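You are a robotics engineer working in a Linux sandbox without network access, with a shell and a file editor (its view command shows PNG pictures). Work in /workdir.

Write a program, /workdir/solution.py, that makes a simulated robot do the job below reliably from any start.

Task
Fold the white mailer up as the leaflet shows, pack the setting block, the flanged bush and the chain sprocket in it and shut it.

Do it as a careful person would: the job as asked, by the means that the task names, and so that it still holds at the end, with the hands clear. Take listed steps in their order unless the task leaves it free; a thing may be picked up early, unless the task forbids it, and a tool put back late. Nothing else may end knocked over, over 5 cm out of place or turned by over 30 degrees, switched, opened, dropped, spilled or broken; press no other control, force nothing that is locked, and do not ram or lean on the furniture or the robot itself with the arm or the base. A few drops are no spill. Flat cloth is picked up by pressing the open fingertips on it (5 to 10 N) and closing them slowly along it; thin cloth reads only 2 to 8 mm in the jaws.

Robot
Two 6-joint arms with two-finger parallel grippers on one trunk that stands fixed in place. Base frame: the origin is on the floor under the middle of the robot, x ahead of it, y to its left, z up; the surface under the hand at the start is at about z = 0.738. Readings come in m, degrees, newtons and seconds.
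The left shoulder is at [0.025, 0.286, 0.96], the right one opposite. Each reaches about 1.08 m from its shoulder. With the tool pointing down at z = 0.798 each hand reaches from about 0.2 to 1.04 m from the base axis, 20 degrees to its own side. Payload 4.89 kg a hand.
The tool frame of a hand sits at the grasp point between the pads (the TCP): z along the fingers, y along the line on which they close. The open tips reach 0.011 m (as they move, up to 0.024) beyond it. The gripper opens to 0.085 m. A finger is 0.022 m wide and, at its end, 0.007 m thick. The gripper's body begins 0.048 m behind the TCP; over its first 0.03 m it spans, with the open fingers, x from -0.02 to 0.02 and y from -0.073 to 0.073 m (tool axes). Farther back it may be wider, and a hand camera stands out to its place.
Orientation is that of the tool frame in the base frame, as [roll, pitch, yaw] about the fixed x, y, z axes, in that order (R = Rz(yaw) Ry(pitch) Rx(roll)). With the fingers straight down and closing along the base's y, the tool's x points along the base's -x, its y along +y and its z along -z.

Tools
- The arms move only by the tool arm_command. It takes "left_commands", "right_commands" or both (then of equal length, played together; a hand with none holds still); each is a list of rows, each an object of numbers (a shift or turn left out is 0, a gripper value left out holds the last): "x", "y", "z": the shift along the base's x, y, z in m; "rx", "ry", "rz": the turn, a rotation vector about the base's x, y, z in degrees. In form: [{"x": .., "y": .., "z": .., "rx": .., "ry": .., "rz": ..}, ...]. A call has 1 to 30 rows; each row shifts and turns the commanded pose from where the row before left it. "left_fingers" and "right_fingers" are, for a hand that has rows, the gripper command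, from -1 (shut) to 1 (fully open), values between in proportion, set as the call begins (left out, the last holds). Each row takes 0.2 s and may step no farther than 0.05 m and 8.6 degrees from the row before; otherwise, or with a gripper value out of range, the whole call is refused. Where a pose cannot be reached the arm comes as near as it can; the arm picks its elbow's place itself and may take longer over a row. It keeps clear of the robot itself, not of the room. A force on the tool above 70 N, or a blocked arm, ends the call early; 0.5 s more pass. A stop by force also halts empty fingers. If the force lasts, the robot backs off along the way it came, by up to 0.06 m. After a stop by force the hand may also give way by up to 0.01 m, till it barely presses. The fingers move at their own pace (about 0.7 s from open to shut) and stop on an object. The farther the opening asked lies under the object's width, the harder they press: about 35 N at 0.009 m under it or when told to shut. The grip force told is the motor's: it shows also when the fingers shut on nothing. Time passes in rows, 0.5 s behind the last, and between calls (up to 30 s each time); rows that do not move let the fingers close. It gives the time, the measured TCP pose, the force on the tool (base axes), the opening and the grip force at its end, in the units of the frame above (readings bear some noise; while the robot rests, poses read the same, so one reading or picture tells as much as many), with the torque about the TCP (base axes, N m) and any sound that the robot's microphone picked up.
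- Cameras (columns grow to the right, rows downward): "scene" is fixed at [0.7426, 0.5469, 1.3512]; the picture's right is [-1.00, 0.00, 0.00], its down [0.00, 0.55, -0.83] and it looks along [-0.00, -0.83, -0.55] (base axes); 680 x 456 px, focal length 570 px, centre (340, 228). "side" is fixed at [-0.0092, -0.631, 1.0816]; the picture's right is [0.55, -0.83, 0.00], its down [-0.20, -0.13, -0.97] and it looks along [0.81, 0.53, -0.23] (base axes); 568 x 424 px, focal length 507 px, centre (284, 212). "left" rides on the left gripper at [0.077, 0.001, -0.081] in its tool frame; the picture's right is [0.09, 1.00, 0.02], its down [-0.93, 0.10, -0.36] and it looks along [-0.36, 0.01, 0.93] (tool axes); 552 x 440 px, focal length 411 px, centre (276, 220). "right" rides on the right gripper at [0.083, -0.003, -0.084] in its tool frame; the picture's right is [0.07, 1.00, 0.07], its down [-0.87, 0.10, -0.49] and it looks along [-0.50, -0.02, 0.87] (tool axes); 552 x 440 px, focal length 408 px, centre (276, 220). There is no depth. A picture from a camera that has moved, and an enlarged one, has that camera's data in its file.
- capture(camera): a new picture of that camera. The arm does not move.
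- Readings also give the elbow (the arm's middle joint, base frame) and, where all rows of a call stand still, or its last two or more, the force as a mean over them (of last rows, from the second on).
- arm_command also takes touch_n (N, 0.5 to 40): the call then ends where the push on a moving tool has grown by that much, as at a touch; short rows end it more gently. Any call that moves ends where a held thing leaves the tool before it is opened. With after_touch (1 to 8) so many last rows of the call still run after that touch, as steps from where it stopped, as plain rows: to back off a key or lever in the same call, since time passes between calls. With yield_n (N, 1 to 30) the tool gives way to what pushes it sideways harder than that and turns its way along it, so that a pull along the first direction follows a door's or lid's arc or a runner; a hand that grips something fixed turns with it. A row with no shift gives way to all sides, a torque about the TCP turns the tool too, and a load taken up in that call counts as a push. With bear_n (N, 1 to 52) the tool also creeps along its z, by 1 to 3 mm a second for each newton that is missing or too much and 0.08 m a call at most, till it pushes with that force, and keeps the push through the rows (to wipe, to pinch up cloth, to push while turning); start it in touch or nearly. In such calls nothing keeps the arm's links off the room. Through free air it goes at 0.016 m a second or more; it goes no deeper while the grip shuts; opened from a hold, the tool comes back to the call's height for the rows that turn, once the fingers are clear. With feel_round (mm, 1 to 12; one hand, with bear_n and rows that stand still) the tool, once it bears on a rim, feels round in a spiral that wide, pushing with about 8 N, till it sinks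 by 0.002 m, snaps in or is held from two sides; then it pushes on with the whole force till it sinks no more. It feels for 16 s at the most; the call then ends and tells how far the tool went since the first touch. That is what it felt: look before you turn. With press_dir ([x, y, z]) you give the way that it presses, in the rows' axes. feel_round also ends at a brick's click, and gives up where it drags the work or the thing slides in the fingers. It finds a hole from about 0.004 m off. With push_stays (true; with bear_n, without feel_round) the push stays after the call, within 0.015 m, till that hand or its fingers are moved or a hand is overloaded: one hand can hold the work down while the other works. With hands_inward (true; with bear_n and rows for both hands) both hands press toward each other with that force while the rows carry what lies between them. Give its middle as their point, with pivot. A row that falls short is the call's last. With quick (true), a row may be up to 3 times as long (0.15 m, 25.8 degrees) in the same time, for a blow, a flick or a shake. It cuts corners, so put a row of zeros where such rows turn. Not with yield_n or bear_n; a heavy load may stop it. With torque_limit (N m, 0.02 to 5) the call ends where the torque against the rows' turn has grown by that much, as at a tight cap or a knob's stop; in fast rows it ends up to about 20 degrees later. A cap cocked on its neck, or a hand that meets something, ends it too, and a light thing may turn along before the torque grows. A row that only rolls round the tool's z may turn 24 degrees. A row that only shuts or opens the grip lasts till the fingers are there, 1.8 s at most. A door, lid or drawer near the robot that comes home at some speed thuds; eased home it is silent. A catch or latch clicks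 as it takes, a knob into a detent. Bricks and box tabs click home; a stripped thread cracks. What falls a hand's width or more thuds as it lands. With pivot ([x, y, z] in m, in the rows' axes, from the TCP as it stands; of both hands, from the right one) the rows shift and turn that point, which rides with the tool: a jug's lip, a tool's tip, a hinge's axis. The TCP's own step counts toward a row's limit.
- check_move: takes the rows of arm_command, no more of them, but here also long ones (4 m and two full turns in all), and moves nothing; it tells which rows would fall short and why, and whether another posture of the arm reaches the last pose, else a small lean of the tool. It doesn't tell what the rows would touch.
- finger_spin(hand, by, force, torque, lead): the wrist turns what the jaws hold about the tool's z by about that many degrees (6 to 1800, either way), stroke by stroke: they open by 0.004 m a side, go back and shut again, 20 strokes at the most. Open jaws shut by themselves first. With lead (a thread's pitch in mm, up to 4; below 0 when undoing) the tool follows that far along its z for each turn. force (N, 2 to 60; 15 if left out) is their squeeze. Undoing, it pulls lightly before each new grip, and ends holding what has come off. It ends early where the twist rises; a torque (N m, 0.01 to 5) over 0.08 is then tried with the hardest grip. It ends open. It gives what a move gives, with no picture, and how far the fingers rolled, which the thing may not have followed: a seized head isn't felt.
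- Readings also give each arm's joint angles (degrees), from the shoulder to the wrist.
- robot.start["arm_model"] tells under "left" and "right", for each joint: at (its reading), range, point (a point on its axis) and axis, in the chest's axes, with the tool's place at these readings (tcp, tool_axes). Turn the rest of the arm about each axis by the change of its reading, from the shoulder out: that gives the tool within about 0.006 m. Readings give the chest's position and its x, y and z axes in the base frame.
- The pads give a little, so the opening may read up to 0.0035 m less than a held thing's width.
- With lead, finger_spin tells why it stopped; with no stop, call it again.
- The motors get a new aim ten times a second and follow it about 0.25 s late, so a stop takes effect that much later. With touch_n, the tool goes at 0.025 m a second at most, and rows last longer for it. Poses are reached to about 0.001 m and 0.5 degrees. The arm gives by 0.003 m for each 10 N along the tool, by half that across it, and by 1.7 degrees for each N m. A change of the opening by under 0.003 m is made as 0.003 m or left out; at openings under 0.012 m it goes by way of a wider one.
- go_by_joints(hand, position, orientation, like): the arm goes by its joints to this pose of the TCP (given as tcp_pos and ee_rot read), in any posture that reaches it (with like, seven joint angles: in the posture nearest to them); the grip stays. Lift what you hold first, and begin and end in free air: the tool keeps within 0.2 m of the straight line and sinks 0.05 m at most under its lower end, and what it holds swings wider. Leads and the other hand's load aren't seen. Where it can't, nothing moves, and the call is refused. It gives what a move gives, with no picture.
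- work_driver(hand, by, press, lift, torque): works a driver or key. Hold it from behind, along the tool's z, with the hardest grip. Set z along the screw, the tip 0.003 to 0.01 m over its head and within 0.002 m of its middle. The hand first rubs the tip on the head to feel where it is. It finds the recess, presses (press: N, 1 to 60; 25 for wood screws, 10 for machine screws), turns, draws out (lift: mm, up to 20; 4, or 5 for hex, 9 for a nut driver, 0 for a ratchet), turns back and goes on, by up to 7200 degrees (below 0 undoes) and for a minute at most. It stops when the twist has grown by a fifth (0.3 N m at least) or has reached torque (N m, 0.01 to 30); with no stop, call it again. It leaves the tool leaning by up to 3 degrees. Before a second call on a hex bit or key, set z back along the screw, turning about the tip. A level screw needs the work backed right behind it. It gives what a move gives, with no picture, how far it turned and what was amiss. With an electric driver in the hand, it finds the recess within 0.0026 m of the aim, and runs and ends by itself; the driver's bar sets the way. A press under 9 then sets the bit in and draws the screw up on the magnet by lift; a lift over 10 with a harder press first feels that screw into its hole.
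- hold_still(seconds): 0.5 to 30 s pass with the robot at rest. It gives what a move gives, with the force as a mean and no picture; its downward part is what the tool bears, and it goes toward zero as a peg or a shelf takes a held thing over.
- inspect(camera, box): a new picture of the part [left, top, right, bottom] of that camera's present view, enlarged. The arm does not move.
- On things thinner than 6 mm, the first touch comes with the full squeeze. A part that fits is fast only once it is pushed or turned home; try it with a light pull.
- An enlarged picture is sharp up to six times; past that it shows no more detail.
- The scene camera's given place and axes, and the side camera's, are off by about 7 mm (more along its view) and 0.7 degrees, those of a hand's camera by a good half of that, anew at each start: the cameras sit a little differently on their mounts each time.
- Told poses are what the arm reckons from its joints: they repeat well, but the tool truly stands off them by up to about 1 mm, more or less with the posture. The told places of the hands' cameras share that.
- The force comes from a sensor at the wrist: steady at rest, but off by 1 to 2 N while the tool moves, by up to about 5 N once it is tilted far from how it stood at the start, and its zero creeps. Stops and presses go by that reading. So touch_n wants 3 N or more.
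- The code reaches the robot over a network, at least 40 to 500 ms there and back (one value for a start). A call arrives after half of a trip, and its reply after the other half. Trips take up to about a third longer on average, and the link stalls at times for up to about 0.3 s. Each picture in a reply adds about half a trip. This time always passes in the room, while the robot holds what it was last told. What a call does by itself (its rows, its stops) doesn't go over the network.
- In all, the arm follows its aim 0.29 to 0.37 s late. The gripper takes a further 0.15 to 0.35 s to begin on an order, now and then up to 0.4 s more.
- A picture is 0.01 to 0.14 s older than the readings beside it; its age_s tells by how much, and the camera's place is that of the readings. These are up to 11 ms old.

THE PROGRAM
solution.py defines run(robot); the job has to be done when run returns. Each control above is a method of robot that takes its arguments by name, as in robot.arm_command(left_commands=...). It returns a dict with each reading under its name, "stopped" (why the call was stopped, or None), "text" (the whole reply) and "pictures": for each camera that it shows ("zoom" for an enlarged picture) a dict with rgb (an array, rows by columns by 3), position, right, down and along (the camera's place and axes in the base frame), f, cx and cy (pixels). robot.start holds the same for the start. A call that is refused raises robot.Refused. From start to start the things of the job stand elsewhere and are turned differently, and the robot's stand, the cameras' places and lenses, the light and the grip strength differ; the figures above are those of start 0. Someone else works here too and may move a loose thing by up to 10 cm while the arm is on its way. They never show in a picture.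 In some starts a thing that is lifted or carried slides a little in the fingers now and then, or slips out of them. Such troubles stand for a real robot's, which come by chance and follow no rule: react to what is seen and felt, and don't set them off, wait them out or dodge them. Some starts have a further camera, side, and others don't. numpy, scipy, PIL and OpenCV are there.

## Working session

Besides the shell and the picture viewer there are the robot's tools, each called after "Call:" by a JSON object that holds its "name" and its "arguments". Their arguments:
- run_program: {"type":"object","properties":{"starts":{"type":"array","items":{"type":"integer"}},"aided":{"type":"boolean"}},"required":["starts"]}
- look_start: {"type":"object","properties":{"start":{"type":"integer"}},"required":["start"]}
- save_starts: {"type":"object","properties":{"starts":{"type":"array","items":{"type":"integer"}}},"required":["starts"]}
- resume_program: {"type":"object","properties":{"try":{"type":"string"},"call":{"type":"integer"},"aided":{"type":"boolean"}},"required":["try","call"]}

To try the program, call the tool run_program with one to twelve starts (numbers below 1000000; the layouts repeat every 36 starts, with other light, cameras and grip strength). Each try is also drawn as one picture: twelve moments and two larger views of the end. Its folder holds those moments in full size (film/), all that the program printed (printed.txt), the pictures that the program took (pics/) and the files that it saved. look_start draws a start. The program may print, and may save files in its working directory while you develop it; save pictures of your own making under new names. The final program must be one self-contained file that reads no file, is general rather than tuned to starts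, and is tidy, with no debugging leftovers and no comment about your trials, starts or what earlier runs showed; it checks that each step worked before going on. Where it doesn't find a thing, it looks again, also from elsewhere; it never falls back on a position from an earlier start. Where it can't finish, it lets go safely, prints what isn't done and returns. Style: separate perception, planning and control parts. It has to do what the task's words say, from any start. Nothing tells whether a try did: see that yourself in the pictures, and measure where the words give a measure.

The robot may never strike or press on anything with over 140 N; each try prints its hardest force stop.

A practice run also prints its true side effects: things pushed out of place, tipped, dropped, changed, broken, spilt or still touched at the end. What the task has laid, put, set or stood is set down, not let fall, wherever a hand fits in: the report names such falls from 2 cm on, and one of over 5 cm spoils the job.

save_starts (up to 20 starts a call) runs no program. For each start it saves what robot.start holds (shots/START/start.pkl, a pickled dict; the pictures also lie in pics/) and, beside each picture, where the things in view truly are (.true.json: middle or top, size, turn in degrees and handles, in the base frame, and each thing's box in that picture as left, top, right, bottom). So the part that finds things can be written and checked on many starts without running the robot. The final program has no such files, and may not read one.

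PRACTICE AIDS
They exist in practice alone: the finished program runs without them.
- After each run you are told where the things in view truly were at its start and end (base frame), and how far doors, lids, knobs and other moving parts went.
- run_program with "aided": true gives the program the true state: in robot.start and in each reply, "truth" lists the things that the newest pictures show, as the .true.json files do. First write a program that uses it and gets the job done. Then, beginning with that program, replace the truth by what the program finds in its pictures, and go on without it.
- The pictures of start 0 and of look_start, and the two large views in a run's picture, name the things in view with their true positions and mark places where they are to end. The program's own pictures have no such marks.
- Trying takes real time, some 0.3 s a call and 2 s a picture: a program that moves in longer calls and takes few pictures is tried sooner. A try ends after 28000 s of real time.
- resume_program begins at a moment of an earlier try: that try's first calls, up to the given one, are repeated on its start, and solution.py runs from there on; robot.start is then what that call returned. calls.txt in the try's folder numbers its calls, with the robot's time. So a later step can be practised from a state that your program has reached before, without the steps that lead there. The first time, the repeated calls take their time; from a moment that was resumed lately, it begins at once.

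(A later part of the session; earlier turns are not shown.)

```bash
cd /workdir && cat src/c1_plans.py
```

```text
# ---- where to look from --------------------------------------------------------------

BENCH_HEIGHT = 738.0  # as the robot's description gives it; measured before it is relied on
SURVEY = [((560, 430, 490), (790, 450)), ((720, 200, 490), (720, 420)),
          ((560, 130, 490), (790, 80)), ((675, 150, 450), (755, 130)),
          ((720, 430, 420), (740, 30))]  # eye and target of the left camera, over the bench


def rest_pose(side):
    return tool((520, -side * 430, BENCH_HEIGHT + 330), -Z, -X)


def viewing_pose(camera, eye, target):
    """The hand's pose that shows the target a little above the fingers in the picture."""
    along = unit(np.subtract(target, eye))
    right = unit(np.cross(Z, along))
    lens = pose(np.stack([right, np.cross(along, right), along], 1), eye) @ turn(X, -7)
    return lens @ inverse(camera.mount)


def overlook(hand, target, distance):
    """A pose within reach that shows the target, from as steeply above as can be."""
    bearing = unit((target - hand.arm.points[0]) * (1, 1, 0))
    for slant in (20, 30, 40, 50, 60):
        c, s = cos_sin(slant)
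        goal = viewing_pose(hand.camera, target + distance * (c * Z - s * bearing), target)
        if hand.arm.reaches(goal):
            return goal
    raise Trouble("no place within reach shows what is to be looked at")


# ---- sliding the flat blank ----------------------------------------------------------

BALANCE = np.array([0.0, 42.0, CARD])  # the blank's middle: it sweeps least when turned about it
TURNING_DEPTH, WALLS_DEPTH, SIDES_DEPTH, PACKING_DEPTH = 130.0, 45.0, 15.0, 80.0


def station(bench, blank, depth, yaw=0.0):
    """The mailer's frame when its base lies this far in from the bench's edge."""
    return bench.frame @ level(0, depth, 0, yaw) @ inverse(rigid(blank)) @ blank


def overhanging_side(bench):
    """The side panel to bring over the bench's edge, so that both walls lie in the wrists' range."""
    return -1 if yaw_of(bench.frame) > -90 else 1


def walls_station(bench, blank, side):
    """Where the walls are raised: with a side over the edge, and turned half way toward the robot."""
    return (station(bench, blank, WALLS_DEPTH, -90 * side)
            @ turn(Z, -(yaw_of(bench.frame) + 90) / 2, (side * 68, 99, 0)))


def slid(frame, place, angle):
    """Frames of the blank as its middle goes straight to the place while it turns."""
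    middle = apply(frame, BALANCE)
    return [shift(*(place - middle) * (share, share, 0)) @ turn(Z, angle * share, middle) @ frame
            for share in np.linspace(0, 1, 9)]


def plan_strokes(bench, frame, goal):
    """Strokes that take the blank to the goal, each as (number of hands, frames on the way)."""
    strokes, turntable = [], apply(bench.frame, (0, TURNING_DEPTH, 0))
    along, depth, _ = apply(inverse(bench.frame) @ frame, BALANCE)
    angle = wrap(yaw_of(goal) - yaw_of(frame))
    if abs(along) > 80 or depth > TURNING_DEPTH + 20 or (depth < 90 and abs(angle) > 20):
        way = slid(frame, apply(bench.frame, (along, TURNING_DEPTH, 0)), 0)
        strokes.append((1, way + slid(way[-1], turntable, 0)))
    count = int(abs(angle) / 50) + 1
    for place in [turntable] * (count - 1) + [apply(goal, BALANCE)]:
        strokes.append((2, slid(strokes[-1][1][-1] if strokes else frame, place, angle / count)))
    return strokes


def turning_spot(bench, frames, side):
    """Where on the blank a fingertip has most leverage while it stays over the bench."""
    spots = corners(range(-170, 171, 10), range(-80, 231, 10), [CARD])
    spots = spots[within(BLANK, spots) > 17]
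    ways = np.array([apply(inverse(bench.frame) @ frame, np.vstack([spots, BALANCE]))
                     for frame in frames])
    arms = ways[:, :-1] - ways[:, -1:]
    merit = np.minimum(side * arms[..., 0], 160).min(0) - 0.5 * np.abs(arms[..., 1].mean(0))
    return spots[np.argmax(merit - 1000 * (ways[:, :-1, 1].min(0) < 25))]


def fingertip_path(hand, frames, spot):
    """Poses that ride on a spot of the blank, leaning no more than reach asks for."""
    halfway = rigid(frames[len(frames) // 2])
    point = apply(halfway, spot)
    bearing = unit((point - hand.arm.points[0]) * (1, 1, 0))
    for lean in (0, 12, 25, 38):
        c, s = cos_sin(lean)
        local = inverse(halfway) @ tool(point, s * bearing - c * Z, -bearing, (min(lean, 8), 0, 0))
        path = [rigid(frame) @ local for frame in frames]
        if hand.arm.reaches(*path[::4], path[-1]):
            return path
    raise Trouble("the blank lies out of reach")


# ---- folding: poses of a hand in the mailer's frame ----------------------------------
# `side` is -1 for the mailer's left and 1 for its right, `end` -1 for its front and 1 for its back.

WALLS, EARS = {-1: "front", 1: "back"}, {-1: "front ear", 1: "back ear"}
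WALL_OVERBEND, EAR_OVERBEND, WING_OVERBEND, FLAP_BEND = 141, 140, 160, 110
CREASE_SETS_IN = 18  # seconds; a crease held that long keeps about 0.6 of its bend


def wall_grip(side, end, angle):
    """Holding the front or back wall by its corner that overhangs the bench."""
    (c, s), x, y = (cos_sin(45), 66, -78) if end < 0 else (cos_sin(35), 68, 99)
    flat = tool((side * x, y, CARD / 2), (-side * c, -end * s, 0), np.array([-side * s, end * c, 0]))
    wall = PANELS[WALLS[end]]
    return turn(wall.axis, angle, wall.hinge) @ flat


def front_wall_grip(side):
    return tool((0, -54, 22), -Z, side * X)


def base_hold(side):
    return tool((side * 20, 12, 12), (-side * 0.3, 0.55, -1), -Y, (8, 0, 0))


EAR_OPENING = 44.0


def ear_push(side, end, angle, gap=0.0):
    """The tip of one open finger against an ear that is folded this far."""
    c, s = cos_sin(angle)
    wall_lean = 33 / np.tan(np.radians(np.interp(angle, (0, 30, 90, 140), (80, 89, 89, 85))))
    off = CARD / 2 + 3.5 * abs(c) + gap
    x, y = EAR_X + 28 * c + off * s, WALL_Y + wall_lean - 28 * s + off * c
    return tool((side * x, end * (y + EAR_OPENING / 2 + 3.5), 33), (-side * 0.866, 0, -0.5), -Z,
                (-11, 0, tip_level(EAR_OPENING)))


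def ear_pinch(side, end):
    """Squeezing a folded ear against its wall."""
    return tool((side * 58, end * 49, 33), (-side * 0.866, 0, -0.5), -Z, (-11, 0, 0))


TILT_PER_DROP = {"front": 0.95, "back": 1.25}  # degrees for each millimetre that held ears sink


def ears_drop(folds):
    """How far to draw the ears down for upright walls; one that leans in would bar the side walls."""
    walls, rates = np.array([(folds[wall], rate) for wall, rate in TILT_PER_DROP.items()]).T
    return min((87.5 - walls.mean()) / rates.mean(), *((89.5 - walls) / rates))


def ears_grip(side, z, x=EAR_X):
    """Holding both ears of a side where they meet."""
    c, s = cos_sin(35)
    return tool((side * x, -3, z), (0, s, -c), -Y, (0, 0, -18.5))


ROLL_OPENING = 50.0
SIDE_SPRUNG, SIDE_ROLLED, SIDE_LOCKED = (51, 52, 63), (90, 80, 99), (90, 94, 85)


def side_folds(side, outer, top, inner):
    return {("outer", side): outer, ("top", side): top, ("inner", side): inner,
            ("front ear", side): 90, ("back ear", side): 90}


def side_push(side, x, y, z, lean, opening=0.0, thickness=7.0):
    """The inner fingertip at a point by the side panel; the hand leans outward and off the lid."""
    c, s = cos_sin(lean)
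    upright = tool((0, 0, 0), (-side * s, 0, -c), -Y,
                   (0, side * (opening / 2 + thickness), tip_level(opening)))
    return shift(side * x, min(y, -8), z) @ turn(X, np.interp(lean, (35, 55), (12, 0))) @ upright


def side_lift(side, y):
    """Down past the bench's edge, under the side panel's overhang, and up with it."""
    path = [side_push(side, x, y, z, 55) for x, z in ((207, 30), (207, -12), (174, -12))]
    for angle in steps(0, 60, 10):
        c, s = cos_sin(angle)
        path.append(side_push(side, SIDE_X + 87 * c + 1.5 * s, np.interp(angle, (20, 60), (y, 0)),
                              1.5 + 87 * s - 1.5 * c, np.interp(angle, (35, 90), (55, 35))))
    return path


def side_roll(side):
    """The inner wall is rolled over the ears until the open fingers straddle the double wall."""
    path = []
    for angle in steps(0, 150, 8):
        (c, s), (half_c, half_s) = cos_sin(angle), cos_sin(angle / 2)
        path.append(side_push(side, SIDE_X - 6 * half_s - 33 * s + 1.5 * c, 0,
                              51.5 + 6 * half_c + 33 * c + 1.5 * s,
                              np.interp(angle, (0, 100), (35, 0)), ROLL_OPENING,
                              np.interp(angle, (70, 110), (7, 0))))
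    return path


def side_regain(side):
    """The outer finger stands up a side wall that sprang half open; the inner one rolls it over."""
    return [side_push(side, x, 0, z, lean, 30, -30) for x, z, lean in (
        (140, 32, 55), (112, 36, 55), (86.5, 45, 55), (86.5, 45, 28), (86.5, 45, 0), (86.5, 19, 0))]


def side_wall_grip(side, z, x=EAR_X):
    return tool((side * x, -6, z), (0, 0.21, -1), -Y)


def from_side(side, point, lean, contact=(0, 0, 0)):
    c, s = cos_sin(lean)
    return tool(point, (-side * s, 0, -c), side * X, contact)


def lid_grip(side):
    return from_side(side, (side * 58, WALL_Y, 116), 55)


def flap_grip(side, angle):
    return (turn(X, angle, (0, WALL_Y, LID_Z + LID_LENGTH))
            @ from_side(side, (side * 42, WALL_Y, 171), 55))


def wing_push(side, angle, gap=0.0):
    (c, s), off = cos_sin(angle), CARD / 2 + gap
    return from_side(side, (side * (WING_X + 28 * c + off * s),
                            WALL_Y - 28 * s + off * c + 8 * np.clip(3 * c, -1, 1), 115), 60, (-11, 0, 0))


def on_flap(lid, flap, radius, gap=0.0):
    """The y and z of a point on the flap's outer face."""
    (c, s), (flap_c, flap_s), off = cos_sin(lid), cos_sin(lid + flap), CARD / 2 + gap
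    return (WALL_Y - LID_LENGTH * s - radius * flap_s + off * flap_c,
            LID_Z + LID_LENGTH * c + radius * flap_c + off * flap_s)


def flap_push(side, angle, gap=0.0):
    y, z = on_flap(0, angle, 30, gap)
    return from_side(side, (side * 25, y + 8 * np.clip(3 * cos_sin(angle)[0], -1, 1), z), 35, (11, 0, 0))


TUCK_OPENING = 38.0
LID_SPRUNG, LID_TUCKED, LID_SHUT = (
    {"lid": lid, "flap": flap} for lid, flap in ((42, 56), (82, 96), (91, 89)))


def back_stop(side):
    return tool((side * 15, WALL_Y, 34), (-side * 0.82, -0.36, -0.57), -Y, (11, 0, 0))


def corner_grip(side, lid, flap, radius, gap=0.0):
    """Open fingers over the flap's crease: one tip on the flap and, if it reaches, one on the lid."""
    c, s = cos_sin(flap)
    under_lid = radius * s + (1 - c) * CARD / 2
    c, s = cos_sin(max(0, lid - np.degrees(np.arccos(under_lid / TUCK_OPENING))))
    return tool((0, *on_flap(lid, flap, radius, gap)), (0, s, -c), side * X,
                (0, side * TUCK_OPENING / 2, tip_level(TUCK_OPENING)))


def tuck_path(side, lid, flap):
    """The flap is bent in and the lid drawn down; then the flap slides in past the front finger."""
    path = [corner_grip(side, lid, flap, 29, gap) for gap in (35, 8)]
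    for share in steps(0, 1, 0.05)[1:]:
        bend = np.interp(share, (0, 0.25, 0.75), (flap, 97, 113.5))
        path.append(corner_grip(side, lid + (68 - lid) * share, bend, 29))
    for lid in steps(70, 84, 2):
        path.append(corner_grip(side, lid, 178 - lid, min(29, LID_LENGTH * cos_sin(lid)[0] - 6),
                                (lid - 70) / 3))
    return path


def lid_press(z):
    return tool((0, -34, z), -Z, -Y)


# ---- moving the parts ----------------------------------------------------------------

SEATS = {Sprocket: (-33, 19, 20), Bush: (30, 24, 20), Block: (13, -23, 3)}  # x, y, the hand's lean
OVER_PARTS, OVER_WALLS, ROUND_WINGS = 30.0, 68.0, 215.0


class Grasp:
    """A way to take a part: the jaws close along `yaw` and the hand leans about that line."""

    def __init__(self, hand, yaw, lean, width):
        self.hand, self.yaw, self.lean, self.width = hand, yaw, lean, width
        self.opening = min(width + 22, 85)

    def at(self, place, yaw=None):
        c, s = cos_sin(self.lean)
        return level(*place, self.yaw if yaw is None else yaw) @ tool(
            (0, 0, 14 + self.lean / 15), (0, s, -c), -Y, (0, 0, tip_level(self.width) - 6))

    def clearance(self, place, others, bench, box):
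        """The least gap between the open hand and other parts, the leaflet and the open box."""
        bodies = finger_bodies(self.opening) + WRIST_BODIES
        points = apply(self.at(place), np.vstack([(body + body[:, None]).reshape(-1, 3) / 2
                                                  for body in bodies]))
        heights = points[:, 2] - place[2]
        gaps = [np.where(bench.depth_of(points) > 300, bench.room(points) + 0.35 * heights, 99)]
        gaps += [np.linalg.norm(points[heights < 25, :2] - other.place[:2], axis=1) - other.radius
                 for other in others]
        if box is not None:
            beyond = np.abs(apply(inverse(box), points)) - (115, 55, 195)
            gaps.append(np.linalg.norm(np.maximum(beyond, 0), axis=1) - 25)
        return min(gap.min() for gap in gaps)


def plan_grasp(part, frame, hands, others, bench, box=None, to_pack=False, least_gap=-12.0):
    """The best grasp of the part where it has this frame, or None. With to_pack, one that fits in
    the box as well."""
    place, options = frame[:3, 3], []
    on_right = apply(inverse(bench.frame if box is None else box), place)[0] > 0
    for hand in hands:
        own_side = bool((hand.side > 0) == on_right)
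        bearing = place - hand.arm.points[0]
        easy = np.degrees(np.arctan2(bearing[1], bearing[0])) - 90
        if isinstance(part, Block):
            ways = [(easy + wrap(yaw_of(frame) + across - easy, 180), width)
                    for across, width in ((0, part.grip_width), (90, part.width))[:2 - to_pack]]
        else:
            ways = [(easy + change, part.grip_width) for change in range(-90, 91, 15)]
        leans = [SEATS[type(part)][2]] * own_side if to_pack else (3, 20, 35, 50)
        for (yaw, width), lean in itertools.product(ways, leans):
            grasp = Grasp(hand, yaw, lean, width * part.size)
            gap = grasp.clearance(place, others, bench, box)
            if gap > least_gap:
                options.append((min(gap, 15) - abs(yaw - easy) / 20 - lean / 8 + 5 * own_side, grasp))
    for _, grasp in sorted(options, key=lambda option: -option[0]):
        if grasp.hand.arm.reaches(grasp.at(place), backed(grasp.at(place), 110)):
            return grasp
    return None


def keep_clear(bench, strokes):
    """How deep points lie in the area that the blank sweeps or the hands need for folding."""
    outlines = [apply(frame, at_height(BLANK, 0)) for _, frames in strokes for frame in frames]
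    outlines.append(apply(bench.frame, circle(195, 0, (0, WALLS_DEPTH))))
    outlines.append(apply(bench.frame, at_height(mirrored([(290, 0), (290, 160)]), 0)))
    return Region(bench.chart, np.any([bench.chart.fill(outline) for outline in outlines], 0))


def plan_parking(part, grasp, hands, others, bench, box, needed):
    """The nearest free frame for a part from which it can be packed, and the grasp's yaw there."""
    spots = apply(bench.frame, corners(range(-600, 601, 20), range(80, 401, 20), [0]))
    spots = spots[(needed(spots) < -60) & (bench.bare(spots) > 38) & (bench.room(spots) > 70)]
    for other in others:
        spots = spots[np.linalg.norm(spots - other.place, axis=1) > 95]
    for spot in sorted(spots, key=lambda spot: np.linalg.norm(spot - part.place)):
        for change in (0, -30, 30, -60, 60, -90, 90):
            frame = level(*spot, yaw_of(part.frame) + change)
            square = abs(wrap(yaw_of(frame) - yaw_of(box), 180)) < 50 or not isinstance(part, Block)
            if (square and plan_grasp(part, frame, hands, others, bench, box, True, 10)
                    and grasp.hand.arm.reaches(grasp.at(spot, grasp.yaw + change))):
                return frame, grasp.yaw + change
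    return None
```

```bash
cd /workdir && sed -n 1,330p src/e_job.py
```

```text
# ======================================================================================
# The job
# ======================================================================================

PLACE = {"x": 8, "y": 8, "yaw": 4}
AGREED = 0.6  # the share of the model's edges that must be found where it puts them


def lens_doubts(hands):
    return {(hand.camera, k): doubt for hand in hands
            for k, doubt in enumerate((4, 4, 6, 0.4, 0.4, 0.4, 0.3))}


class Job:
    """The steps of the task, each with its check."""

    def __init__(self, robot):
        self.rig = Rig(robot)
        self.hands = self.rig.hands
        self.parts = [kind() for kind in SEATS]
        self.bench = self.mailer = self.side = None

    def steps(self):
        return [("find the mailer and the parts", self.survey),
                ("bring the blank to the bench's edge", self.slide_blank),
                ("raise the front and back walls", self.raise_walls),
                ("turn the mailer to the front", self.turn_to_front),
                ("fold in the ears", self.fold_all_ears),
                ("roll the side walls over the ears", self.roll_sides),
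                ("pack the parts", self.pack),
                ("fold the lid's wings and flap", self.fold_lid_edges),
                ("shut the lid", self.shut)]

    def at(self, local):
        return self.mailer.frame @ local

    def along(self, path):
        return [self.at(local) for local in path]

    def shifted(self, frame, x, y, z):
        """The frame, moved along the mailer's axes."""
        return shift(*self.mailer.frame[:3, :3] @ (x, y, z)) @ frame

    def above(self, height):
        return self.mailer.frame[2, 3] + height

    def rest(self, *hands):
        for hand in hands:
            if np.linalg.norm(difference(hand.pose, rest_pose(hand.side))) > 10:
                hand.fly(rest_pose(hand.side), 0)

    # ---- looking ---------------------------------------------------------------------

    def pictures_from(self, places):
        """Each hand's views from places(side), a list of (eye, target)."""
        views = []
        for hand in self.hands:
            self.rest(hand.other, hand)
            views += [hand.look(viewing_pose(hand.camera, *place)) for place in places(hand.side)]
        self.rest(*self.hands)
        return views

    def survey_pictures(self):
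        return self.pictures_from(lambda side: [
            ((x, -side * y, BENCH_HEIGHT + z), (target[0], -side * target[1], BENCH_HEIGHT))
            for (x, y, z), target in SURVEY])

    def calibrate(self, views, guess, doubts):
        """Fit the flat blank and the cameras' errors together; keep them if the views agree."""
        before = [hand.camera.error for hand in self.hands]
        found = fit_mailer(views, guess, {**PLACE, "size": 1, **doubts, **lens_doubts(self.hands)},
                           (16, 10, 6, 4, 3, 2, 1.5))
        if found.agreement > 0.75:
            self.mailer = found
            return True
        for hand, error in zip(self.hands, before):
            hand.camera.error = error
        return False

    def feel_blank(self):
        """The blank as last seen, at the height where a fingertip finds it."""
        point = apply(self.mailer.frame, (0, 20, CARD))
        hand = self.rig.on(-point[1])
        hand.travel(tool(point + 12 * Z, -Z, -X), self.above(90), 0)
        hand.press(5, 14)
        error = hand.pose[2, 3] - point[2]
        hand.lift(90)
        if abs(error) > 12:
            raise Trouble("the blank is not felt where it is seen")
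        return Mailer(raised(self.mailer.frame, error))

    def survey(self):
        for _ in range(3):
            views = self.survey_pictures()
            if (self.calibrate(views, Mailer(find_blank(views, BENCH_HEIGHT)), {"z": 10})
                    and self.calibrate(views, self.feel_blank(), {})):
                break
        else:
            raise Trouble("the flat mailer is not seen")
        self.bench = Bench(views, self.mailer.frame)
        for part in self.parts:
            part.find(views, self.bench, self.parts)
        for part in self.parts:
            self.locate(part)

    def observe(self, hand, viewpoints, creases=(), cases=({},)):
        """Look at the mailer and refit it, with the named creases free.

        Each case gives angles that some creases may have now; the one that suits best is kept.
        """
        doubts = {**PLACE, **{name: 8 for name in creases}}
        guesses = [Mailer(self.mailer.frame, {**self.mailer.folds, **case}) for case in cases]
        for height in (0, 90):
            views = [hand.look(raised(viewpoint, height)) for viewpoint in viewpoints]
            for reach, yaw_reach in ((9, 4), (120, 30)):
                found = max((fit_mailer(views, search_mailer(views, guess, reach, yaw_reach), doubts)
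                             for guess in guesses), key=lambda fitted: fitted.evidence)
                if found.agreement > AGREED:
                    self.mailer = found
                    return found.folds
        raise Trouble("the mailer is not seen as it should be")

    def viewpoints(self, hand, eyes, target):
        """Poses that show a point from the eyes; all are given as if on the mailer's right."""
        target, *eyes = apply(self.mailer.frame, np.array([target, *eyes]) * (hand.side, 1, 1))
        return [viewing_pose(hand.camera, eye, target) for eye in eyes]

    def observe_blank(self):
        middle = apply(self.mailer.frame, BALANCE)
        hand = self.rig.on(-middle[1])
        self.rest(hand.other)
        try:
            self.observe(hand, [overlook(hand, middle, 420)])
        except Trouble:
            views = self.survey_pictures()
            if not self.calibrate(views, Mailer(find_blank(views, self.above(0))), {}):
                raise

    def observe_from(self, side, creases=(), cases=({},)):
        hand = self.rig.on(side)
        viewpoints = self.viewpoints(hand, [(200, -190, 250), (270, -5, 240)], (70, -10, 30))
        return self.observe(hand, viewpoints, ("front", "back", *creases), cases)

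    def locate(self, part):
        """Find a part from close by; failing that from higher up, and then all over the bench."""
        for _ in range(3):
            for distance, reach in ((320, 110), (440, 250)) if part.frame is not None else ():
                hand = self.rig.on(-part.place[1])
                self.rest(hand.other)
                hand.travel(overlook(hand, part.place, distance), self.clear_height(), 0)
                if part.find([hand.picture()], self.bench, self.parts, reach):
                    return
            part.find(self.survey_pictures(), self.bench, self.parts)
        raise Trouble(f"the {part.name} is not found")

    # ---- moving parts ----------------------------------------------------------------

    def clear_height(self):
        return self.above(240 if self.mailer.folds.get("back") else 100)

    def others(self, part):
        return [other for other in self.parts if other is not part and not other.packed]

    def approach(self, part, grasp):
        """Close in on the part, looking twice; False if it is no longer where it was."""
        hand = grasp.hand
        self.rest(hand.other)
        hand.travel(backed(grasp.at(part.place), 110), self.clear_height(), grasp.opening)
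        for reach, distance in ((110, 45), (20, 25)):
            before = part.frame
            if not part.find([hand.picture()], self.bench, self.parts, reach):
                self.locate(part)
                return False
            turned = wrap(yaw_of(part.frame) - yaw_of(before), 180)
            if np.linalg.norm(part.place - before[:3, 3]) > 8 or abs(turned) > 10:
                return False
            grasp.yaw += turned
            hand.fly(backed(grasp.at(part.place), distance))
        return True

    def take(self, part, grasp):
        hand = grasp.hand
        if not self.approach(part, grasp):
            return False
        if not hand.move(grasp.at(part.place), touch_n=8):
            if abs(hand.grip(0) - grasp.width) < 7:
                hand.loaded = True
                return True
            hand.grip(grasp.opening)
        hand.move(backed(hand.aim, 60))
        return False

    def set_down(self, grasp, place, yaw, height):
        hand, seated = grasp.hand, grasp.at(place, yaw)
        hand.move(raised(seated, 24))
        hand.settle()
        if hand.opening < grasp.width - 12:
            raise Slipped("the fingers are empty")
        hand.move(raised(seated, -3), touch_n=3, step=3.0)
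        hand.loaded = False
        hand.grip(hand.opening + 7)
        hand.move(raised(seated, height))

    def lose(self, part, hand):
        hand.loaded = False
        part.frame = level(*hand.pose[:2, 3], self.above(0), 0)
        hand.lift(40)
        self.locate(part)

    def park(self, part, box, needed, standing=None):
        """Set a part down out of the way, where it can be taken for packing."""
        others = self.others(part)
        grasp = plan_grasp(part, part.frame, self.hands, others, self.bench, standing)
        parking = grasp and plan_parking(part, grasp, self.hands, others, self.bench, box, needed)
        if not parking:
            return False
        if self.take(part, grasp):
            frame, yaw = parking
            try:
                grasp.hand.move(raised(grasp.hand.aim, OVER_PARTS))
                grasp.hand.fly(raised(grasp.at(frame[:3, 3], yaw), OVER_PARTS))
                self.set_down(grasp, frame[:3, 3], yaw, 60)
                part.frame = frame
                self.locate(part)
            except Slipped:
                self.lose(part, grasp.hand)
        return True

    def clear_way(self, strokes):
        """Park one part that is in the way or would be hard to take later; False if none is."""
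        box = station(self.bench, self.mailer.frame, PACKING_DEPTH)
        needed = keep_clear(self.bench, strokes)
        in_way = [part for part in self.parts if needed(part.place) > -part.radius - 12]
        awkward = [part for part in self.parts if part not in in_way and not plan_grasp(
            part, part.frame, self.hands, self.others(part), self.bench, box, True, 2)]
        if any(self.park(part, box, needed) for part in in_way + awkward):
            return True
        if in_way:
            raise Trouble(f"the {in_way[0].name} cannot be moved out of the way")
        return False

    # ---- folding the tray ------------------------------------------------------------

    def stroke(self, count, frames):
        """Slide the blank through the frames under one or two fingertips."""
        if count == 1:
            spots = {self.rig.on(-apply(frames[0], BALANCE)[1]): BALANCE}
        else:
            spots = {hand: turning_spot(self.bench, frames, hand.side) for hand in self.hands}
        paths = {hand: fingertip_path(hand, frames, spot) for hand, spot in spots.items()}
        self.rest(*self.hands)
        for hand, path in paths.items():
            hand.travel(raised(path[0], 4), self.above(60), 0)
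        self.rig.move({hand: [hand.aim] * 4 for hand in paths}, bear_n=10, press_dir=[0, 0, -1])
        self.rig.move({hand: [raised(p, 4) for p in path[1:]] for hand, path in paths.items()},
                      step=12.0, bear_n=10, press_dir=[0, 0, -1])
        for hand in paths:
            hand.aim = hand.pose
        self.rig.move({hand: [raised(hand.aim, 70)] for hand in paths})
        self.mailer.frame = frames[-1]

    def slide_blank(self):
        self.side = overhanging_side(self.bench)
        for _ in range(20):
            self.observe_blank()
            goal = walls_station(self.bench, self.mailer.frame, self.side)
            across, along, _ = apply(inverse(goal), self.mailer.frame[:3, 3])
            if abs(across) < 4 and abs(along) < 20 and abs(yaw_of(inverse(goal) @ self.mailer.frame)) < 2:
                if self.calibrate_closely():
                    return
            else:
                strokes = plan_strokes(self.bench, self.mailer.frame, goal)
                if not self.clear_way(strokes):
                    self.stroke(*strokes[0])
        raise Trouble("the blank does not stay at the bench's edge")

    def calibrate_closely(self):
        middle = apply(self.mailer.frame, (0, 20, CARD))
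        views = self.pictures_from(lambda side: [
            (middle + self.bench.frame[:3, :3] @ (side * x, y, z), middle)
            for x, y, z in ((270, -20, 250), (30, -220, 320), (30, -40, 270), (-110, -15, 400))])
        return self.calibrate(views, self.feel_blank(), {})

    def raise_wall(self, end, start):
        """Bend the wall well past upright and hold it there, so that it springs back to upright."""
        hand = self.rig.on(self.side * end)

        def holding(first, last):
            return self.along(wall_grip(self.side, end, angle) for angle in steps(first, last, 6))

        grip = holding(start, start)[0]
        self.rest(*self.hands)
        hand.swing(raised(backed(grip, 20), 150), True)
        hand.move(raised(backed(grip, 70), 40), backed(grip, 70), opening=34)
        hand.settle()
        hand.move(grip)
        if hand.grip(0) > 1:
            hand.move(*holding(start, WALL_OVERBEND))
            self.rig.wait(CREASE_SETS_IN)
            hand.move(*holding(WALL_OVERBEND, 88))
        hand.grip(30)
        hand.move(backed(hand.aim, 70), self.shifted(backed(hand.aim, 70), 0, end * 70, 150))
        hand.swing(rest_pose(hand.side), False)

    def raise_walls(self):
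        hand = self.rig.on(-self.side)
        for _ in range(5):
            cases = [{"front": front, "back": back} for front, back in ((0, 0), (81, 0), (81, 81))]
            viewpoints = self.viewpoints(hand, [(-110, -200, 280), (-10, -230, 250)], (0, 0, 30))
            folds = self.observe(hand, viewpoints, ("front", "back"), cases)
            low = [end for end in (-1, 1) if folds[WALLS[end]] < 70]
            if not low:
                return
            self.raise_wall(low[0], folds[WALLS[low[0]]] * (folds[WALLS[low[0]]] > 15))
        raise Trouble("a wall does not stay up")

    def turn_to_front(self):
        """Turn the mailer by its front wall, until both side panels overhang the bench's edge."""
        hand, grip = self.rig.on(-self.side), front_wall_grip(self.side)
        goal = station(self.bench, self.mailer.frame, SIDES_DEPTH)
        for _ in range(4):
            start = self.mailer.frame
            hand.travel(self.at(grip), self.above(150), 40)
            if hand.grip(0) > 1:
                hand.move(*(between(start, goal, share) @ grip for share in steps(0, 1, 0.05)))
                self.mailer.frame = goal
            hand.grip(30)
            hand.lift(130)
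            self.observe_from(hand.side)
            off = inverse(goal) @ self.mailer.frame
```

```bash
cd /workdir && sed -n 330,641p src/e_job.py; cat src/z_debug.py; cat w/x.py
```

```text
            off = inverse(goal) @ self.mailer.frame
            if abs(off[0, 3]) < 25 and np.abs(apply(off, [(-170, 0, 0), (170, 0, 0)])[:, 1]).max() < 6:
                return
        raise Trouble("the mailer does not stay square to the bench's edge")

    def fold_ear(self, side, end):
        hand = self.rig.on(side)
        ready = ear_push(side, end, 0, 14)
        hand.fly(self.at(shift(side * 45, 0, 60) @ ready), EAR_OPENING)
        hand.fly(self.at(shift(side * 45, 0, 0) @ ready))
        hand.move(*self.along([ready] + [ear_push(side, end, a) for a in steps(0, EAR_OVERBEND, 10)]))
        hand.move(self.at(ear_pinch(side, end)), opening=8)
        self.rig.wait(3)
        hand.move(*[self.at(ear_push(side, end, EAR_OVERBEND))] * 4, opening=EAR_OPENING)
        leaving = ear_push(side, end, 100)
        hand.move(self.at(leaving), self.at(shift(side * 70, 0, 0) @ leaving))

    def fold_ears(self, side):
        names = [(EARS[end], side) for end in (-1, 1)]
        cases = [dict(zip(names, angles)) for angles in itertools.product((97, 0), repeat=2)]
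        for _ in range(3):
            for end, name in zip((-1, 1), names):
                if self.mailer.folds[name] < 80:
                    self.fold_ear(side, end)
            folds = self.observe_from(side, names, cases)
            if min(folds[name] for name in names) >= 80:
                return
        raise Trouble("an ear does not stay folded in")

    def hold_base(self, hand):
        hold = self.at(base_hold(hand.side))
        hand.fly(backed(hold, 130), 0)
        hand.fly(hold)
        hand.press(25)

    def hold_ears(self, hand):
        hand.fly(self.at(ears_grip(hand.side, 100, 77)), 36)
        hand.move(self.at(ears_grip(hand.side, 37, 77)), self.at(ears_grip(hand.side, 37)))
        hand.settle()
        if hand.grip(1.5) < 2:
            raise Trouble("the ears are not between the fingers")

    def fold_all_ears(self):
        for side in (self.side, -self.side):
            holder = self.rig.on(-side)
            self.rest(holder.other)
            self.hold_base(holder)
            self.observe_from(side)
            self.fold_ears(side)
            holder.lift(20)
            holder.move(backed(holder.aim, 130))
            self.rest(holder)

    def square_walls(self, holder):
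        """Draw the held ears down, which pulls the walls in, until they are upright."""
        for _ in range(6):
            folds = self.observe_from(-holder.side)
            drop = ears_drop(folds)
            if -1.8 < drop < 1.2:
                return
            if drop > 0:
                drop = holder.sink(drop, 32)
            else:
                holder.grip(36)
                self.hold_ears(holder)
                drop = -10
            folds.update({wall: folds[wall] + drop * rate for wall, rate in TILT_PER_DROP.items()})
        raise Trouble("the walls do not come upright")

    def edge_at(self, side):
        """The y of the bench's edge where the side panel ends."""
        return -self.bench.depth_of(apply(self.mailer.frame, (side * 190, 0, 0)))

    def align(self, holder):
        """Slide the held mailer until its far side panel overhangs the bench as it should."""
        for _ in range(4):
            if abs(self.edge_at(-holder.side) + SIDES_DEPTH) < 6:
                return
            goal = station(self.bench, self.mailer.frame, SIDES_DEPTH)
            holder.move(goal @ inverse(self.mailer.frame) @ holder.aim, step=5.0)
            self.mailer.frame = goal
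            self.observe_from(-holder.side)
        raise Trouble("the mailer does not stay square to the bench's edge")

    def lift_side(self, hand):
        for margin in (22, 27):
            path = self.along(side_lift(hand.side, self.edge_at(hand.side) - margin))
            hand.fly(path[0], 0)
            if not hand.move(path[1], touch_n=8, step=5.0):
                return hand.move(*path[2:], step=15.0)
        raise Trouble("the fingers do not get past the bench's edge")

    def roll_over(self, hand):
        """Stand the side panel up and roll it over the ears; the fingers end astride it."""
        if self.mailer.folds["outer", hand.side] < 20:
            self.align(hand.other)
            self.lift_side(hand)
            hand.grip(ROLL_OPENING)
            hand.move(*self.along(side_roll(hand.side)))
        else:
            path = self.along(side_regain(hand.side))
            hand.fly(raised(path[0], 50), 30)
            hand.move(*path, step=10.0)

    def seat_tab(self, hand):
        """Squeeze the double wall flat and draw the inner wall down, so that its tab enters the slot."""
        for opening, z in ((30, 19), (0, 20), (0, 22)):
            hand.move(*[self.at(side_wall_grip(hand.side, z))] * 5, opening=opening)
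        hand.sink(3.5, 34)
        hand.grip(60)
        hand.move(self.at(side_wall_grip(hand.side, 80)))

    def click_home(self, hand):
        hand.travel(self.at(side_wall_grip(hand.side, 59, 78)), self.above(100), 0)
        for force in (18, 27, 36):
            hand.press(force, 8)
            if "click" in self.rig.sounds:
                break
        hand.lift(40)
        return "click" in self.rig.sounds

    def roll_side(self, hand):
        side, self.rig.sounds = hand.side, ""
        for _ in range(4):
            self.roll_over(hand)
            self.seat_tab(hand)
            cases = [side_folds(side, *angles) for angles in (SIDE_ROLLED, SIDE_SPRUNG)]
            if self.observe_from(side, (), cases)["outer", side] > 80 and self.click_home(hand):
                return self.mailer.folds.update(side_folds(side, *SIDE_LOCKED))
        raise Trouble("a side wall's tab does not click home")

    def roll_sides(self):
        first, second = self.rig.on(-self.side), self.rig.on(self.side)
        self.hold_ears(first)
        self.square_walls(first)
        self.roll_side(second)
        second.fly(self.at(side_wall_grip(second.side, 75)), 30)
        second.fly(self.at(side_wall_grip(second.side, 24)))
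        second.grip(0)
        second.press(10)
        first.grip(25)
        first.lift(15)
        first.move(backed(first.aim, 60))
        self.observe_from(first.side)
        self.roll_side(first)
        first.move(self.shifted(first.aim, first.side * 150, 0, 100))
        second.press(2)
        second.move(self.shifted(second.aim, 0, PACKING_DEPTH - SIDES_DEPTH, 0), step=12.0)
        self.mailer.frame = self.shifted(self.mailer.frame, 0, PACKING_DEPTH - SIDES_DEPTH, 0)
        second.grip(30)
        second.lift(80)
        self.rest(second)

    # ---- packing and shutting --------------------------------------------------------

    def carry_in(self, part, grasp):
        hand, (x, y, _) = grasp.hand, SEATS[type(part)]
        yaw, depth = yaw_of(self.mailer.frame), apply(inverse(self.mailer.frame), part.place)[1]

        def over(x, y, z):
            return grasp.at(apply(self.mailer.frame, (x, y, z)), yaw)

        hand.move(raised(hand.aim, OVER_PARTS))
        if abs(apply(inverse(self.mailer.frame), part.place)[0]) < ROUND_WINGS and depth > 0:
            hand.fly(over(hand.side * ROUND_WINGS, depth, OVER_PARTS))
        hand.fly(over(hand.side * ROUND_WINGS, y - grasp.lean, OVER_PARTS))
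        hand.move(over(hand.side * 150, y - grasp.lean, OVER_WALLS), over(x, y - grasp.lean, OVER_WALLS),
                  over(x, y, OVER_WALLS - 10))
        self.set_down(grasp, apply(self.mailer.frame, (x, y, CARD)), yaw, OVER_WALLS)
        hand.move(over(x, y - grasp.lean - 10, 110))
        part.frame = self.at(shift(x, y, 0))

    def check_packed(self, part, hand):
        view = hand.look(*self.viewpoints(hand, [(20, -110, 300)], (0, 0, 20)))
        if not part.find([view], self.bench, self.parts, 50):
            self.locate(part)
        x, y, _ = apply(inverse(self.mailer.frame), part.place)
        part.packed = abs(x) < EAR_X and abs(y) < WALL_Y

    def try_packing(self, part):
        side = 1 if apply(inverse(self.mailer.frame), part.place)[0] > 0 else -1
        self.rest(self.rig.on(-side))
        self.observe_from(side, ["lid"])
        box, others = self.mailer.frame, self.others(part)
        grasp = plan_grasp(part, part.frame, self.hands, others, self.bench, box, True, -3)
        if grasp is None:
            self.park(part, box, keep_clear(self.bench, []), box)
        elif self.take(part, grasp):
            try:
                self.carry_in(part, grasp)
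            except Slipped:
                self.lose(part, grasp.hand)
            self.check_packed(part, grasp.hand)

    def pack(self):
        for part in self.parts:
            for _ in range(8):
                self.try_packing(part)
                if part.packed:
                    break
            else:
                raise Trouble(f"the {part.name} could not be packed")

    def pinch(self, hand, grip):
        hand.fly(backed(self.at(grip), 80), 34)
        hand.fly(self.at(grip))
        if hand.grip(0) < 1:
            raise Trouble("the lid is not between the fingers")

    def let_go(self, hand):
        hand.grip(30)
        hand.move(backed(hand.aim, 90))

    def bend_flap(self, hand):
        self.pinch(hand.other, lid_grip(-hand.side))
        ready = flap_push(hand.side, 0, 15)
        hand.fly(self.at(shift(hand.side * 110, 0, 0) @ ready), 0)
        angles = [*steps(0, FLAP_BEND, 10), 100, 80, 60, 50]
        hand.move(*self.along([ready] + [flap_push(hand.side, angle) for angle in angles]))
        hand.move(backed(hand.aim, 70))
        self.let_go(hand.other)

    def fold_wing(self, hand):
        side, folds = hand.side, self.mailer.folds
        self.pinch(hand.other, flap_grip(-side, folds["flap"]))
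        ready = wing_push(side, 0, 15)
        hand.fly(self.at(shift(side * 60, 0, 20) @ ready), 0)
        hand.move(*self.along([ready] + [wing_push(side, a) for a in steps(0, WING_OVERBEND, 11)]))
        self.rig.wait(CREASE_SETS_IN)
        hand.move(*self.along([wing_push(side, a) for a in steps(WING_OVERBEND, 80, 16)]
                              + [shift(side * 70, 0, 0) @ wing_push(side, 80)]))
        self.let_go(hand.other)

    def observe_lid(self, *cases):
        """The lid's creases, which are as they last were or as in one of the cases."""
        hand = self.rig.on(-self.side)
        self.rest(hand.other)
        viewpoints = self.viewpoints(hand, [(250, -150, 270), (30, -250, 300)], (0, 0, 70))
        return self.observe(hand, viewpoints, ("lid", "flap", ("wing", -1), ("wing", 1)), ({}, *cases))

    def fold_lid_edges(self):
        """One hand steadies the lid while the other bends the flap or overbends a wing."""
        folds = self.observe_lid()
        for _ in range(7):
            open_wings = [hand for hand in self.hands if folds["wing", hand.side] < 87]
            if folds["flap"] > 35 and not open_wings:
                return
            self.rest(*self.hands)
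            if folds["flap"] > 35:
                self.fold_wing(open_wings[0])
                folds = self.observe_lid({("wing", open_wings[0].side): 95})
            else:
                self.bend_flap(self.rig.on(self.side))
                folds = self.observe_lid({"flap": 50})
        raise Trouble("the lid's flap or a wing does not stay folded")

    def tuck(self, hand):
        """Lead the flap in, while the other hand keeps the box from sliding back."""
        stop, folds = self.at(back_stop(-hand.side)), self.mailer.folds
        hand.other.fly(self.shifted(backed(stop, 130), 0, 15, 0), 0)
        hand.other.fly(self.shifted(stop, 0, 15, 0))
        hand.other.move(stop)
        path = self.along(tuck_path(hand.side, folds["lid"], folds["flap"]))
        hand.travel(path[0], self.above(235), TUCK_OPENING)
        hand.move(*path[1:])
        hand.lift(100)
        hand.other.move(self.shifted(stop, 0, 15, 0), self.shifted(backed(stop, 130), 0, 15, 0))

    def press_lid(self, hand):
        hand.travel(self.at(lid_press(90)), self.above(130), 0)
        hand.move(self.at(lid_press(53)), touch_n=15, step=5.0)
        hand.press(8)
        self.rig.wait(CREASE_SETS_IN)
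        hand.lift(80)

    def shut(self):
        hand, folds = self.rig.on(-self.side), self.mailer.folds
        for _ in range(8):
            if folds["lid"] > 62 and folds["flap"] > 80:
                self.press_lid(hand)
            else:
                self.tuck(hand)
            folds = self.observe_lid(LID_SPRUNG, LID_TUCKED, LID_SHUT)
            if folds["lid"] > 87:
                return self.rest(hand)
        raise Trouble("the lid does not stay shut")

    def withdraw(self, hand):
        """Set down what the hand carries, let go and draw back."""
        hand.aim = hand.pose
        if hand.loaded:
            hand.loaded = False
            hand.move(raised(hand.aim, self.above(5) - hand.aim[2, 3]), touch_n=4, step=5.0)
        hand.grip(hand.opening + 10)
        hand.move(backed(hand.aim, 90), touch_n=20)


def run(robot):
    job = Job(robot)
    todo = job.steps()
    try:
        while todo:
            todo[0][1]()
            todo.pop(0)
        print("The mailer is folded, packed and shut.")
    except Trouble as trouble:
        print(f"Stopped: {trouble}. Not done: {'; '.join(name for name, _ in todo)}.")
        for hand in job.hands:
            try:
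                job.withdraw(hand)
            except Trouble as further:
                print(f"The {hand.name} hand could not draw back: {further}.")


import pickle, traceback, sys, io, zlib, base64
RESUME={}; PEEK=(); PEEKCAMS=('scene',)
np.set_printoptions(precision=1,suppress=True,linewidth=200)
_run=run
_short=lambda n: n if isinstance(n,str) else 'lr'[n[1]>0]+n[0].replace('front ','f').replace('back ','b')
def _tname(n):
    if isinstance(n,str): return 'white mailer '+{'front':'front wall','back':'back wall','flap':'tuck flap'}.get(n,n)
    return 'white mailer '+('left ','right ')[n[1]>0]+{'wing':'lid wing','outer':'outer wall','inner':'inner wall','top':'wall top'}.get(n[0],n[0])
class _P(pickle.Pickler):
    def persistent_id(self,o):
        if o is self.robot: return 'robot'
        if isinstance(o,type) and globals().get(o.__name__) is o: return o.__name__
class _U(pickle.Unpickler):
    def persistent_load(self,k): return self.robot if k=='robot' else globals()[k]
def run(robot):
    out=[]; log=open('log.txt','w'); S={}
    def L(*a): print(*a,file=log,flush=True)
    call=Rig.call; n=[0]
    def call2(self,control,**a):
        r=call(self,control,**a); n[0]+=1; S['r']=r
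        if control!='capture':
            who=[f.name for f in traceback.extract_stack() if f.name in vars(Job)][-1:]
            job=S.get('job'); F=job.mailer.frame if job and job.mailer else np.eye(4)
            hs=[h for h in self.hands if h.name+'_commands' in a or a.get('hand')==h.name]
            extra=[l[:170] for l in r['text'].split('\n') if not l.startswith(('left_','right_','chest','time_s','left joints','right joints','stops so far'))]
            L('  ',n[0],r['time_s'],*who,*[k for k in ('bear_n','touch_n','like') if k in a],*[f"{h.name[0]} {apply(inverse(F),h.pose[:3,3])} e{F[:3,:3].T@(h.pose-h.aim)[:3,3]} F{F[:3,:3].T@h.read('force')} w{h.opening:.1f}" for h in hs],*(['!!']+extra if extra else []))
            if who and who[0] in PEEK: peek()
        return r
    def peek():
        T={}
        for c in PEEKCAMS:
            n[0]+=1; T.update({t['name']:t for t in robot.capture(camera=c).get('truth') or []})
        L('      ',*[f"{_short(k)}={T[_tname(k)]['now']:.1f}" for k in PANELS if k!='base' and _tname(k) in T and abs(T[_tname(k)]['now'])>2],*[T[k][q] for k in T if k=='white mailer' for q in ('centre','yaw')])
    globals().update(peek=peek,L=L)
    Rig.call=call2
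    pic=Hand.picture
    def pic2(self):
        v=pic(self); r=S['r']
        out.append(dict(tag=[f.name for f in traceback.extract_stack() if f.name in vars(Job)],call=n[0],hand=self.name,pic=r['pictures'][self.name],poses={k.name:(k.pose,k.opening) for k in self.rig.hands},truth=r.get('truth'),mount=self.camera.mount,error=self.camera.error,wood=self.camera.wood)); v.o=out[-1]
        return v
    Hand.picture=pic2
    def report(job,names,T):
        m=job.mailer; s=f"#{len(out)-1} call {n[0]} agr {m.agreement:.2f} {m.frame[:3,3]} {yaw_of(m.frame):.1f}"
        if 'white mailer' in T:
            fr=panel_frames(m.frame,m.folds)
            E=[apply(m.frame,(0,0,1.5))-np.array(T['white mailer']['centre'])*1000]+[apply(m.frame,PANELS[k].hinge)-np.array(T[_tname(k)]['pivot'])*1000 for k in ('front','back',('outer',1),('outer',-1)) if _tname(k) in T]
            s+=f" err {m.frame[:3,:3].T@np.mean(E,0)} {wrap(yaw_of(m.frame)-T['white mailer']['yaw']):.1f}"
        L('SEE',s,*[f"{_short(k)}={m.folds[k]:.0f}"+(f"/{T[_tname(k)]['now']:.0f}" if _tname(k) in T else '') for k in names])
    obs=Job.observe
    def obs2(self,hand,vp,creases=(),cases=({},),**k):
        g=(self.mailer.frame,dict(self.mailer.folds),creases,cases); i=len(out)
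        try: obs(self,hand,vp,creases,cases,**k)
        except Trouble as t:
            if 'not seen' not in str(t) or not out[-1]['truth']: raise
            L('NOT SEEN')
        finally:
            for o in out[i:]: o['guess']=g
        for o in out[i:]: o['fit']=(self.mailer.frame,dict(self.mailer.folds))
        T={t['name']:t for o in out[i:] for t in o['truth'] or []}; report(self,creases,T); m=self.mailer
        if 'white mailer' in T:
            c=np.array(T['white mailer']['centre'])*1000
            if np.linalg.norm((c-m.frame[:3,3])[:2])>3.5: L('FIXED place'); m.frame=level(*c[:2],m.frame[2,3],T['white mailer']['yaw'])
            for q in creases:
                if _tname(q) in T and abs(T[_tname(q)]['now']-m.folds[q])>10: L('FIXED',q); m.folds[q]=T[_tname(q)]['now']
        return m.folds
    Job.observe=obs2
    cal=Job.calibrate
    def cal2(self,views,*a):
        r=cal(self,views,*a)
        if r: report(self,(),{t['name']:t for v in views for t in v.o['truth'] or []})
        L('CAL',r,*[np.round(h.camera.error,2).tolist() for h in self.hands],self.mailer and round(np.linalg.norm(self.mailer.frame[:3,0]),4)); return r
    Job.calibrate=cal2
    find=Part.find
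    def find2(self,views,*a,**k):
        r=find(self,views,*a,**k); T={t['name']:t for v in views for t in v.o['truth'] or []}
        L('PART',f'#{len(out)-1}',self.name,r,round(self.score,2),*([self.place,round(yaw_of(self.frame)),self.size] if r else []),*(['err',self.place[:2]-np.array(T[self.name]['centre'][:2])*1000] if r and self.name in T else [])); return r
    Part.find=find2
    st=Job.steps
    def st2(self):
        S['job']=self
        def wrapstep(f):
            def g():
                L('STEP',f.__name__,'call',n[0])
                b=io.BytesIO(); p=_P(b); p.robot=robot; keep=self.rig.reading; self.rig.reading={k:v for k,v in keep.items() if k not in('pictures','truth')}; p.dump((self.__dict__,f.__name__,n[0])); self.rig.reading=keep
                open(f'state_{f.__name__}_{n[0]}.txt','wb').write(base64.b64encode(zlib.compress(b.getvalue())))
                try: f()
                except Trouble: L(traceback.format_exc()); print('at call',n[0],[x.name for x in traceback.extract_tb(sys.exc_info()[2]) if x.name in vars(Job)]); raise
            return g
        todo=st(self); names=[f.__name__ for a,f in todo]
        return [(a,wrapstep(f)) for a,f in todo[names.index(S.get('first',names[0])):names.index(globals().get('LAST') or names[-1])+1]]
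    if RESUME:
        def init2(self,robot):
            u=_U(io.BytesIO(zlib.decompress(base64.b64decode(RESUME)))); u.robot=robot
            self.__dict__,S['first'],n[0]=u.load(); S['first']=globals().get('FIRST') or S['first']; n[0]=globals().get('CALL') or n[0]
        Job.__init__=init2
    Job.steps=st2
    try: _run(robot)
    finally:
        pickle.dump(out,open('views.pkl','wb'))
        if S['job'].bench: L('BENCH',S['job'].bench.frame[:3,3],round(yaw_of(S['job'].bench.frame)+90,1))
def adopt(job,x,y,yaw,**folds):
    job.rig.reading=job.rig.robot.start
    for h in job.hands: h.aim=h.pose
    m=job.mailer; m.frame=level(x,y,m.frame[2,3],yaw)@inverse(rigid(m.frame))@m.frame
    m.folds.update({k:folds[_short(k)] for k in PANELS if _short(k) in folds})
PEEK=('roll_over','seat_tab','click_home','tuck','press_lid')
_mv=Hand.move
def _mv2(self,*p,**k):
    if len(p)>25 and traceback.extract_stack()[-2].name=='tuck':
        _mv(self,*p[:19],**k); return _mv(self,*p[19:],**k)
    return _mv(self,*p,**k)
Hand.move=_mv2
_seat=Job.seat_tab; _cnt=[0]
def seat_tab(self,hand):
    _cnt[0]+=1; a=yaw_of(self.bench.frame)+90; x=self.bench.frame[0,3]
    if (_cnt[0]==1 and abs(a+7.2)<1 and abs(x-619)<5) or (_cnt[0]==2 and abs(a-4.2)<1 and abs(x-597)<4):
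        L('INJECT')
        for o in (30,20): hand.move(*[self.at(side_wall_grip(hand.side,19))]*5,opening=o)
        hand.grip(60); return hand.move(self.at(side_wall_grip(hand.side,80)))
    return _seat(self,hand)
Job.seat_tab=seat_tab
```

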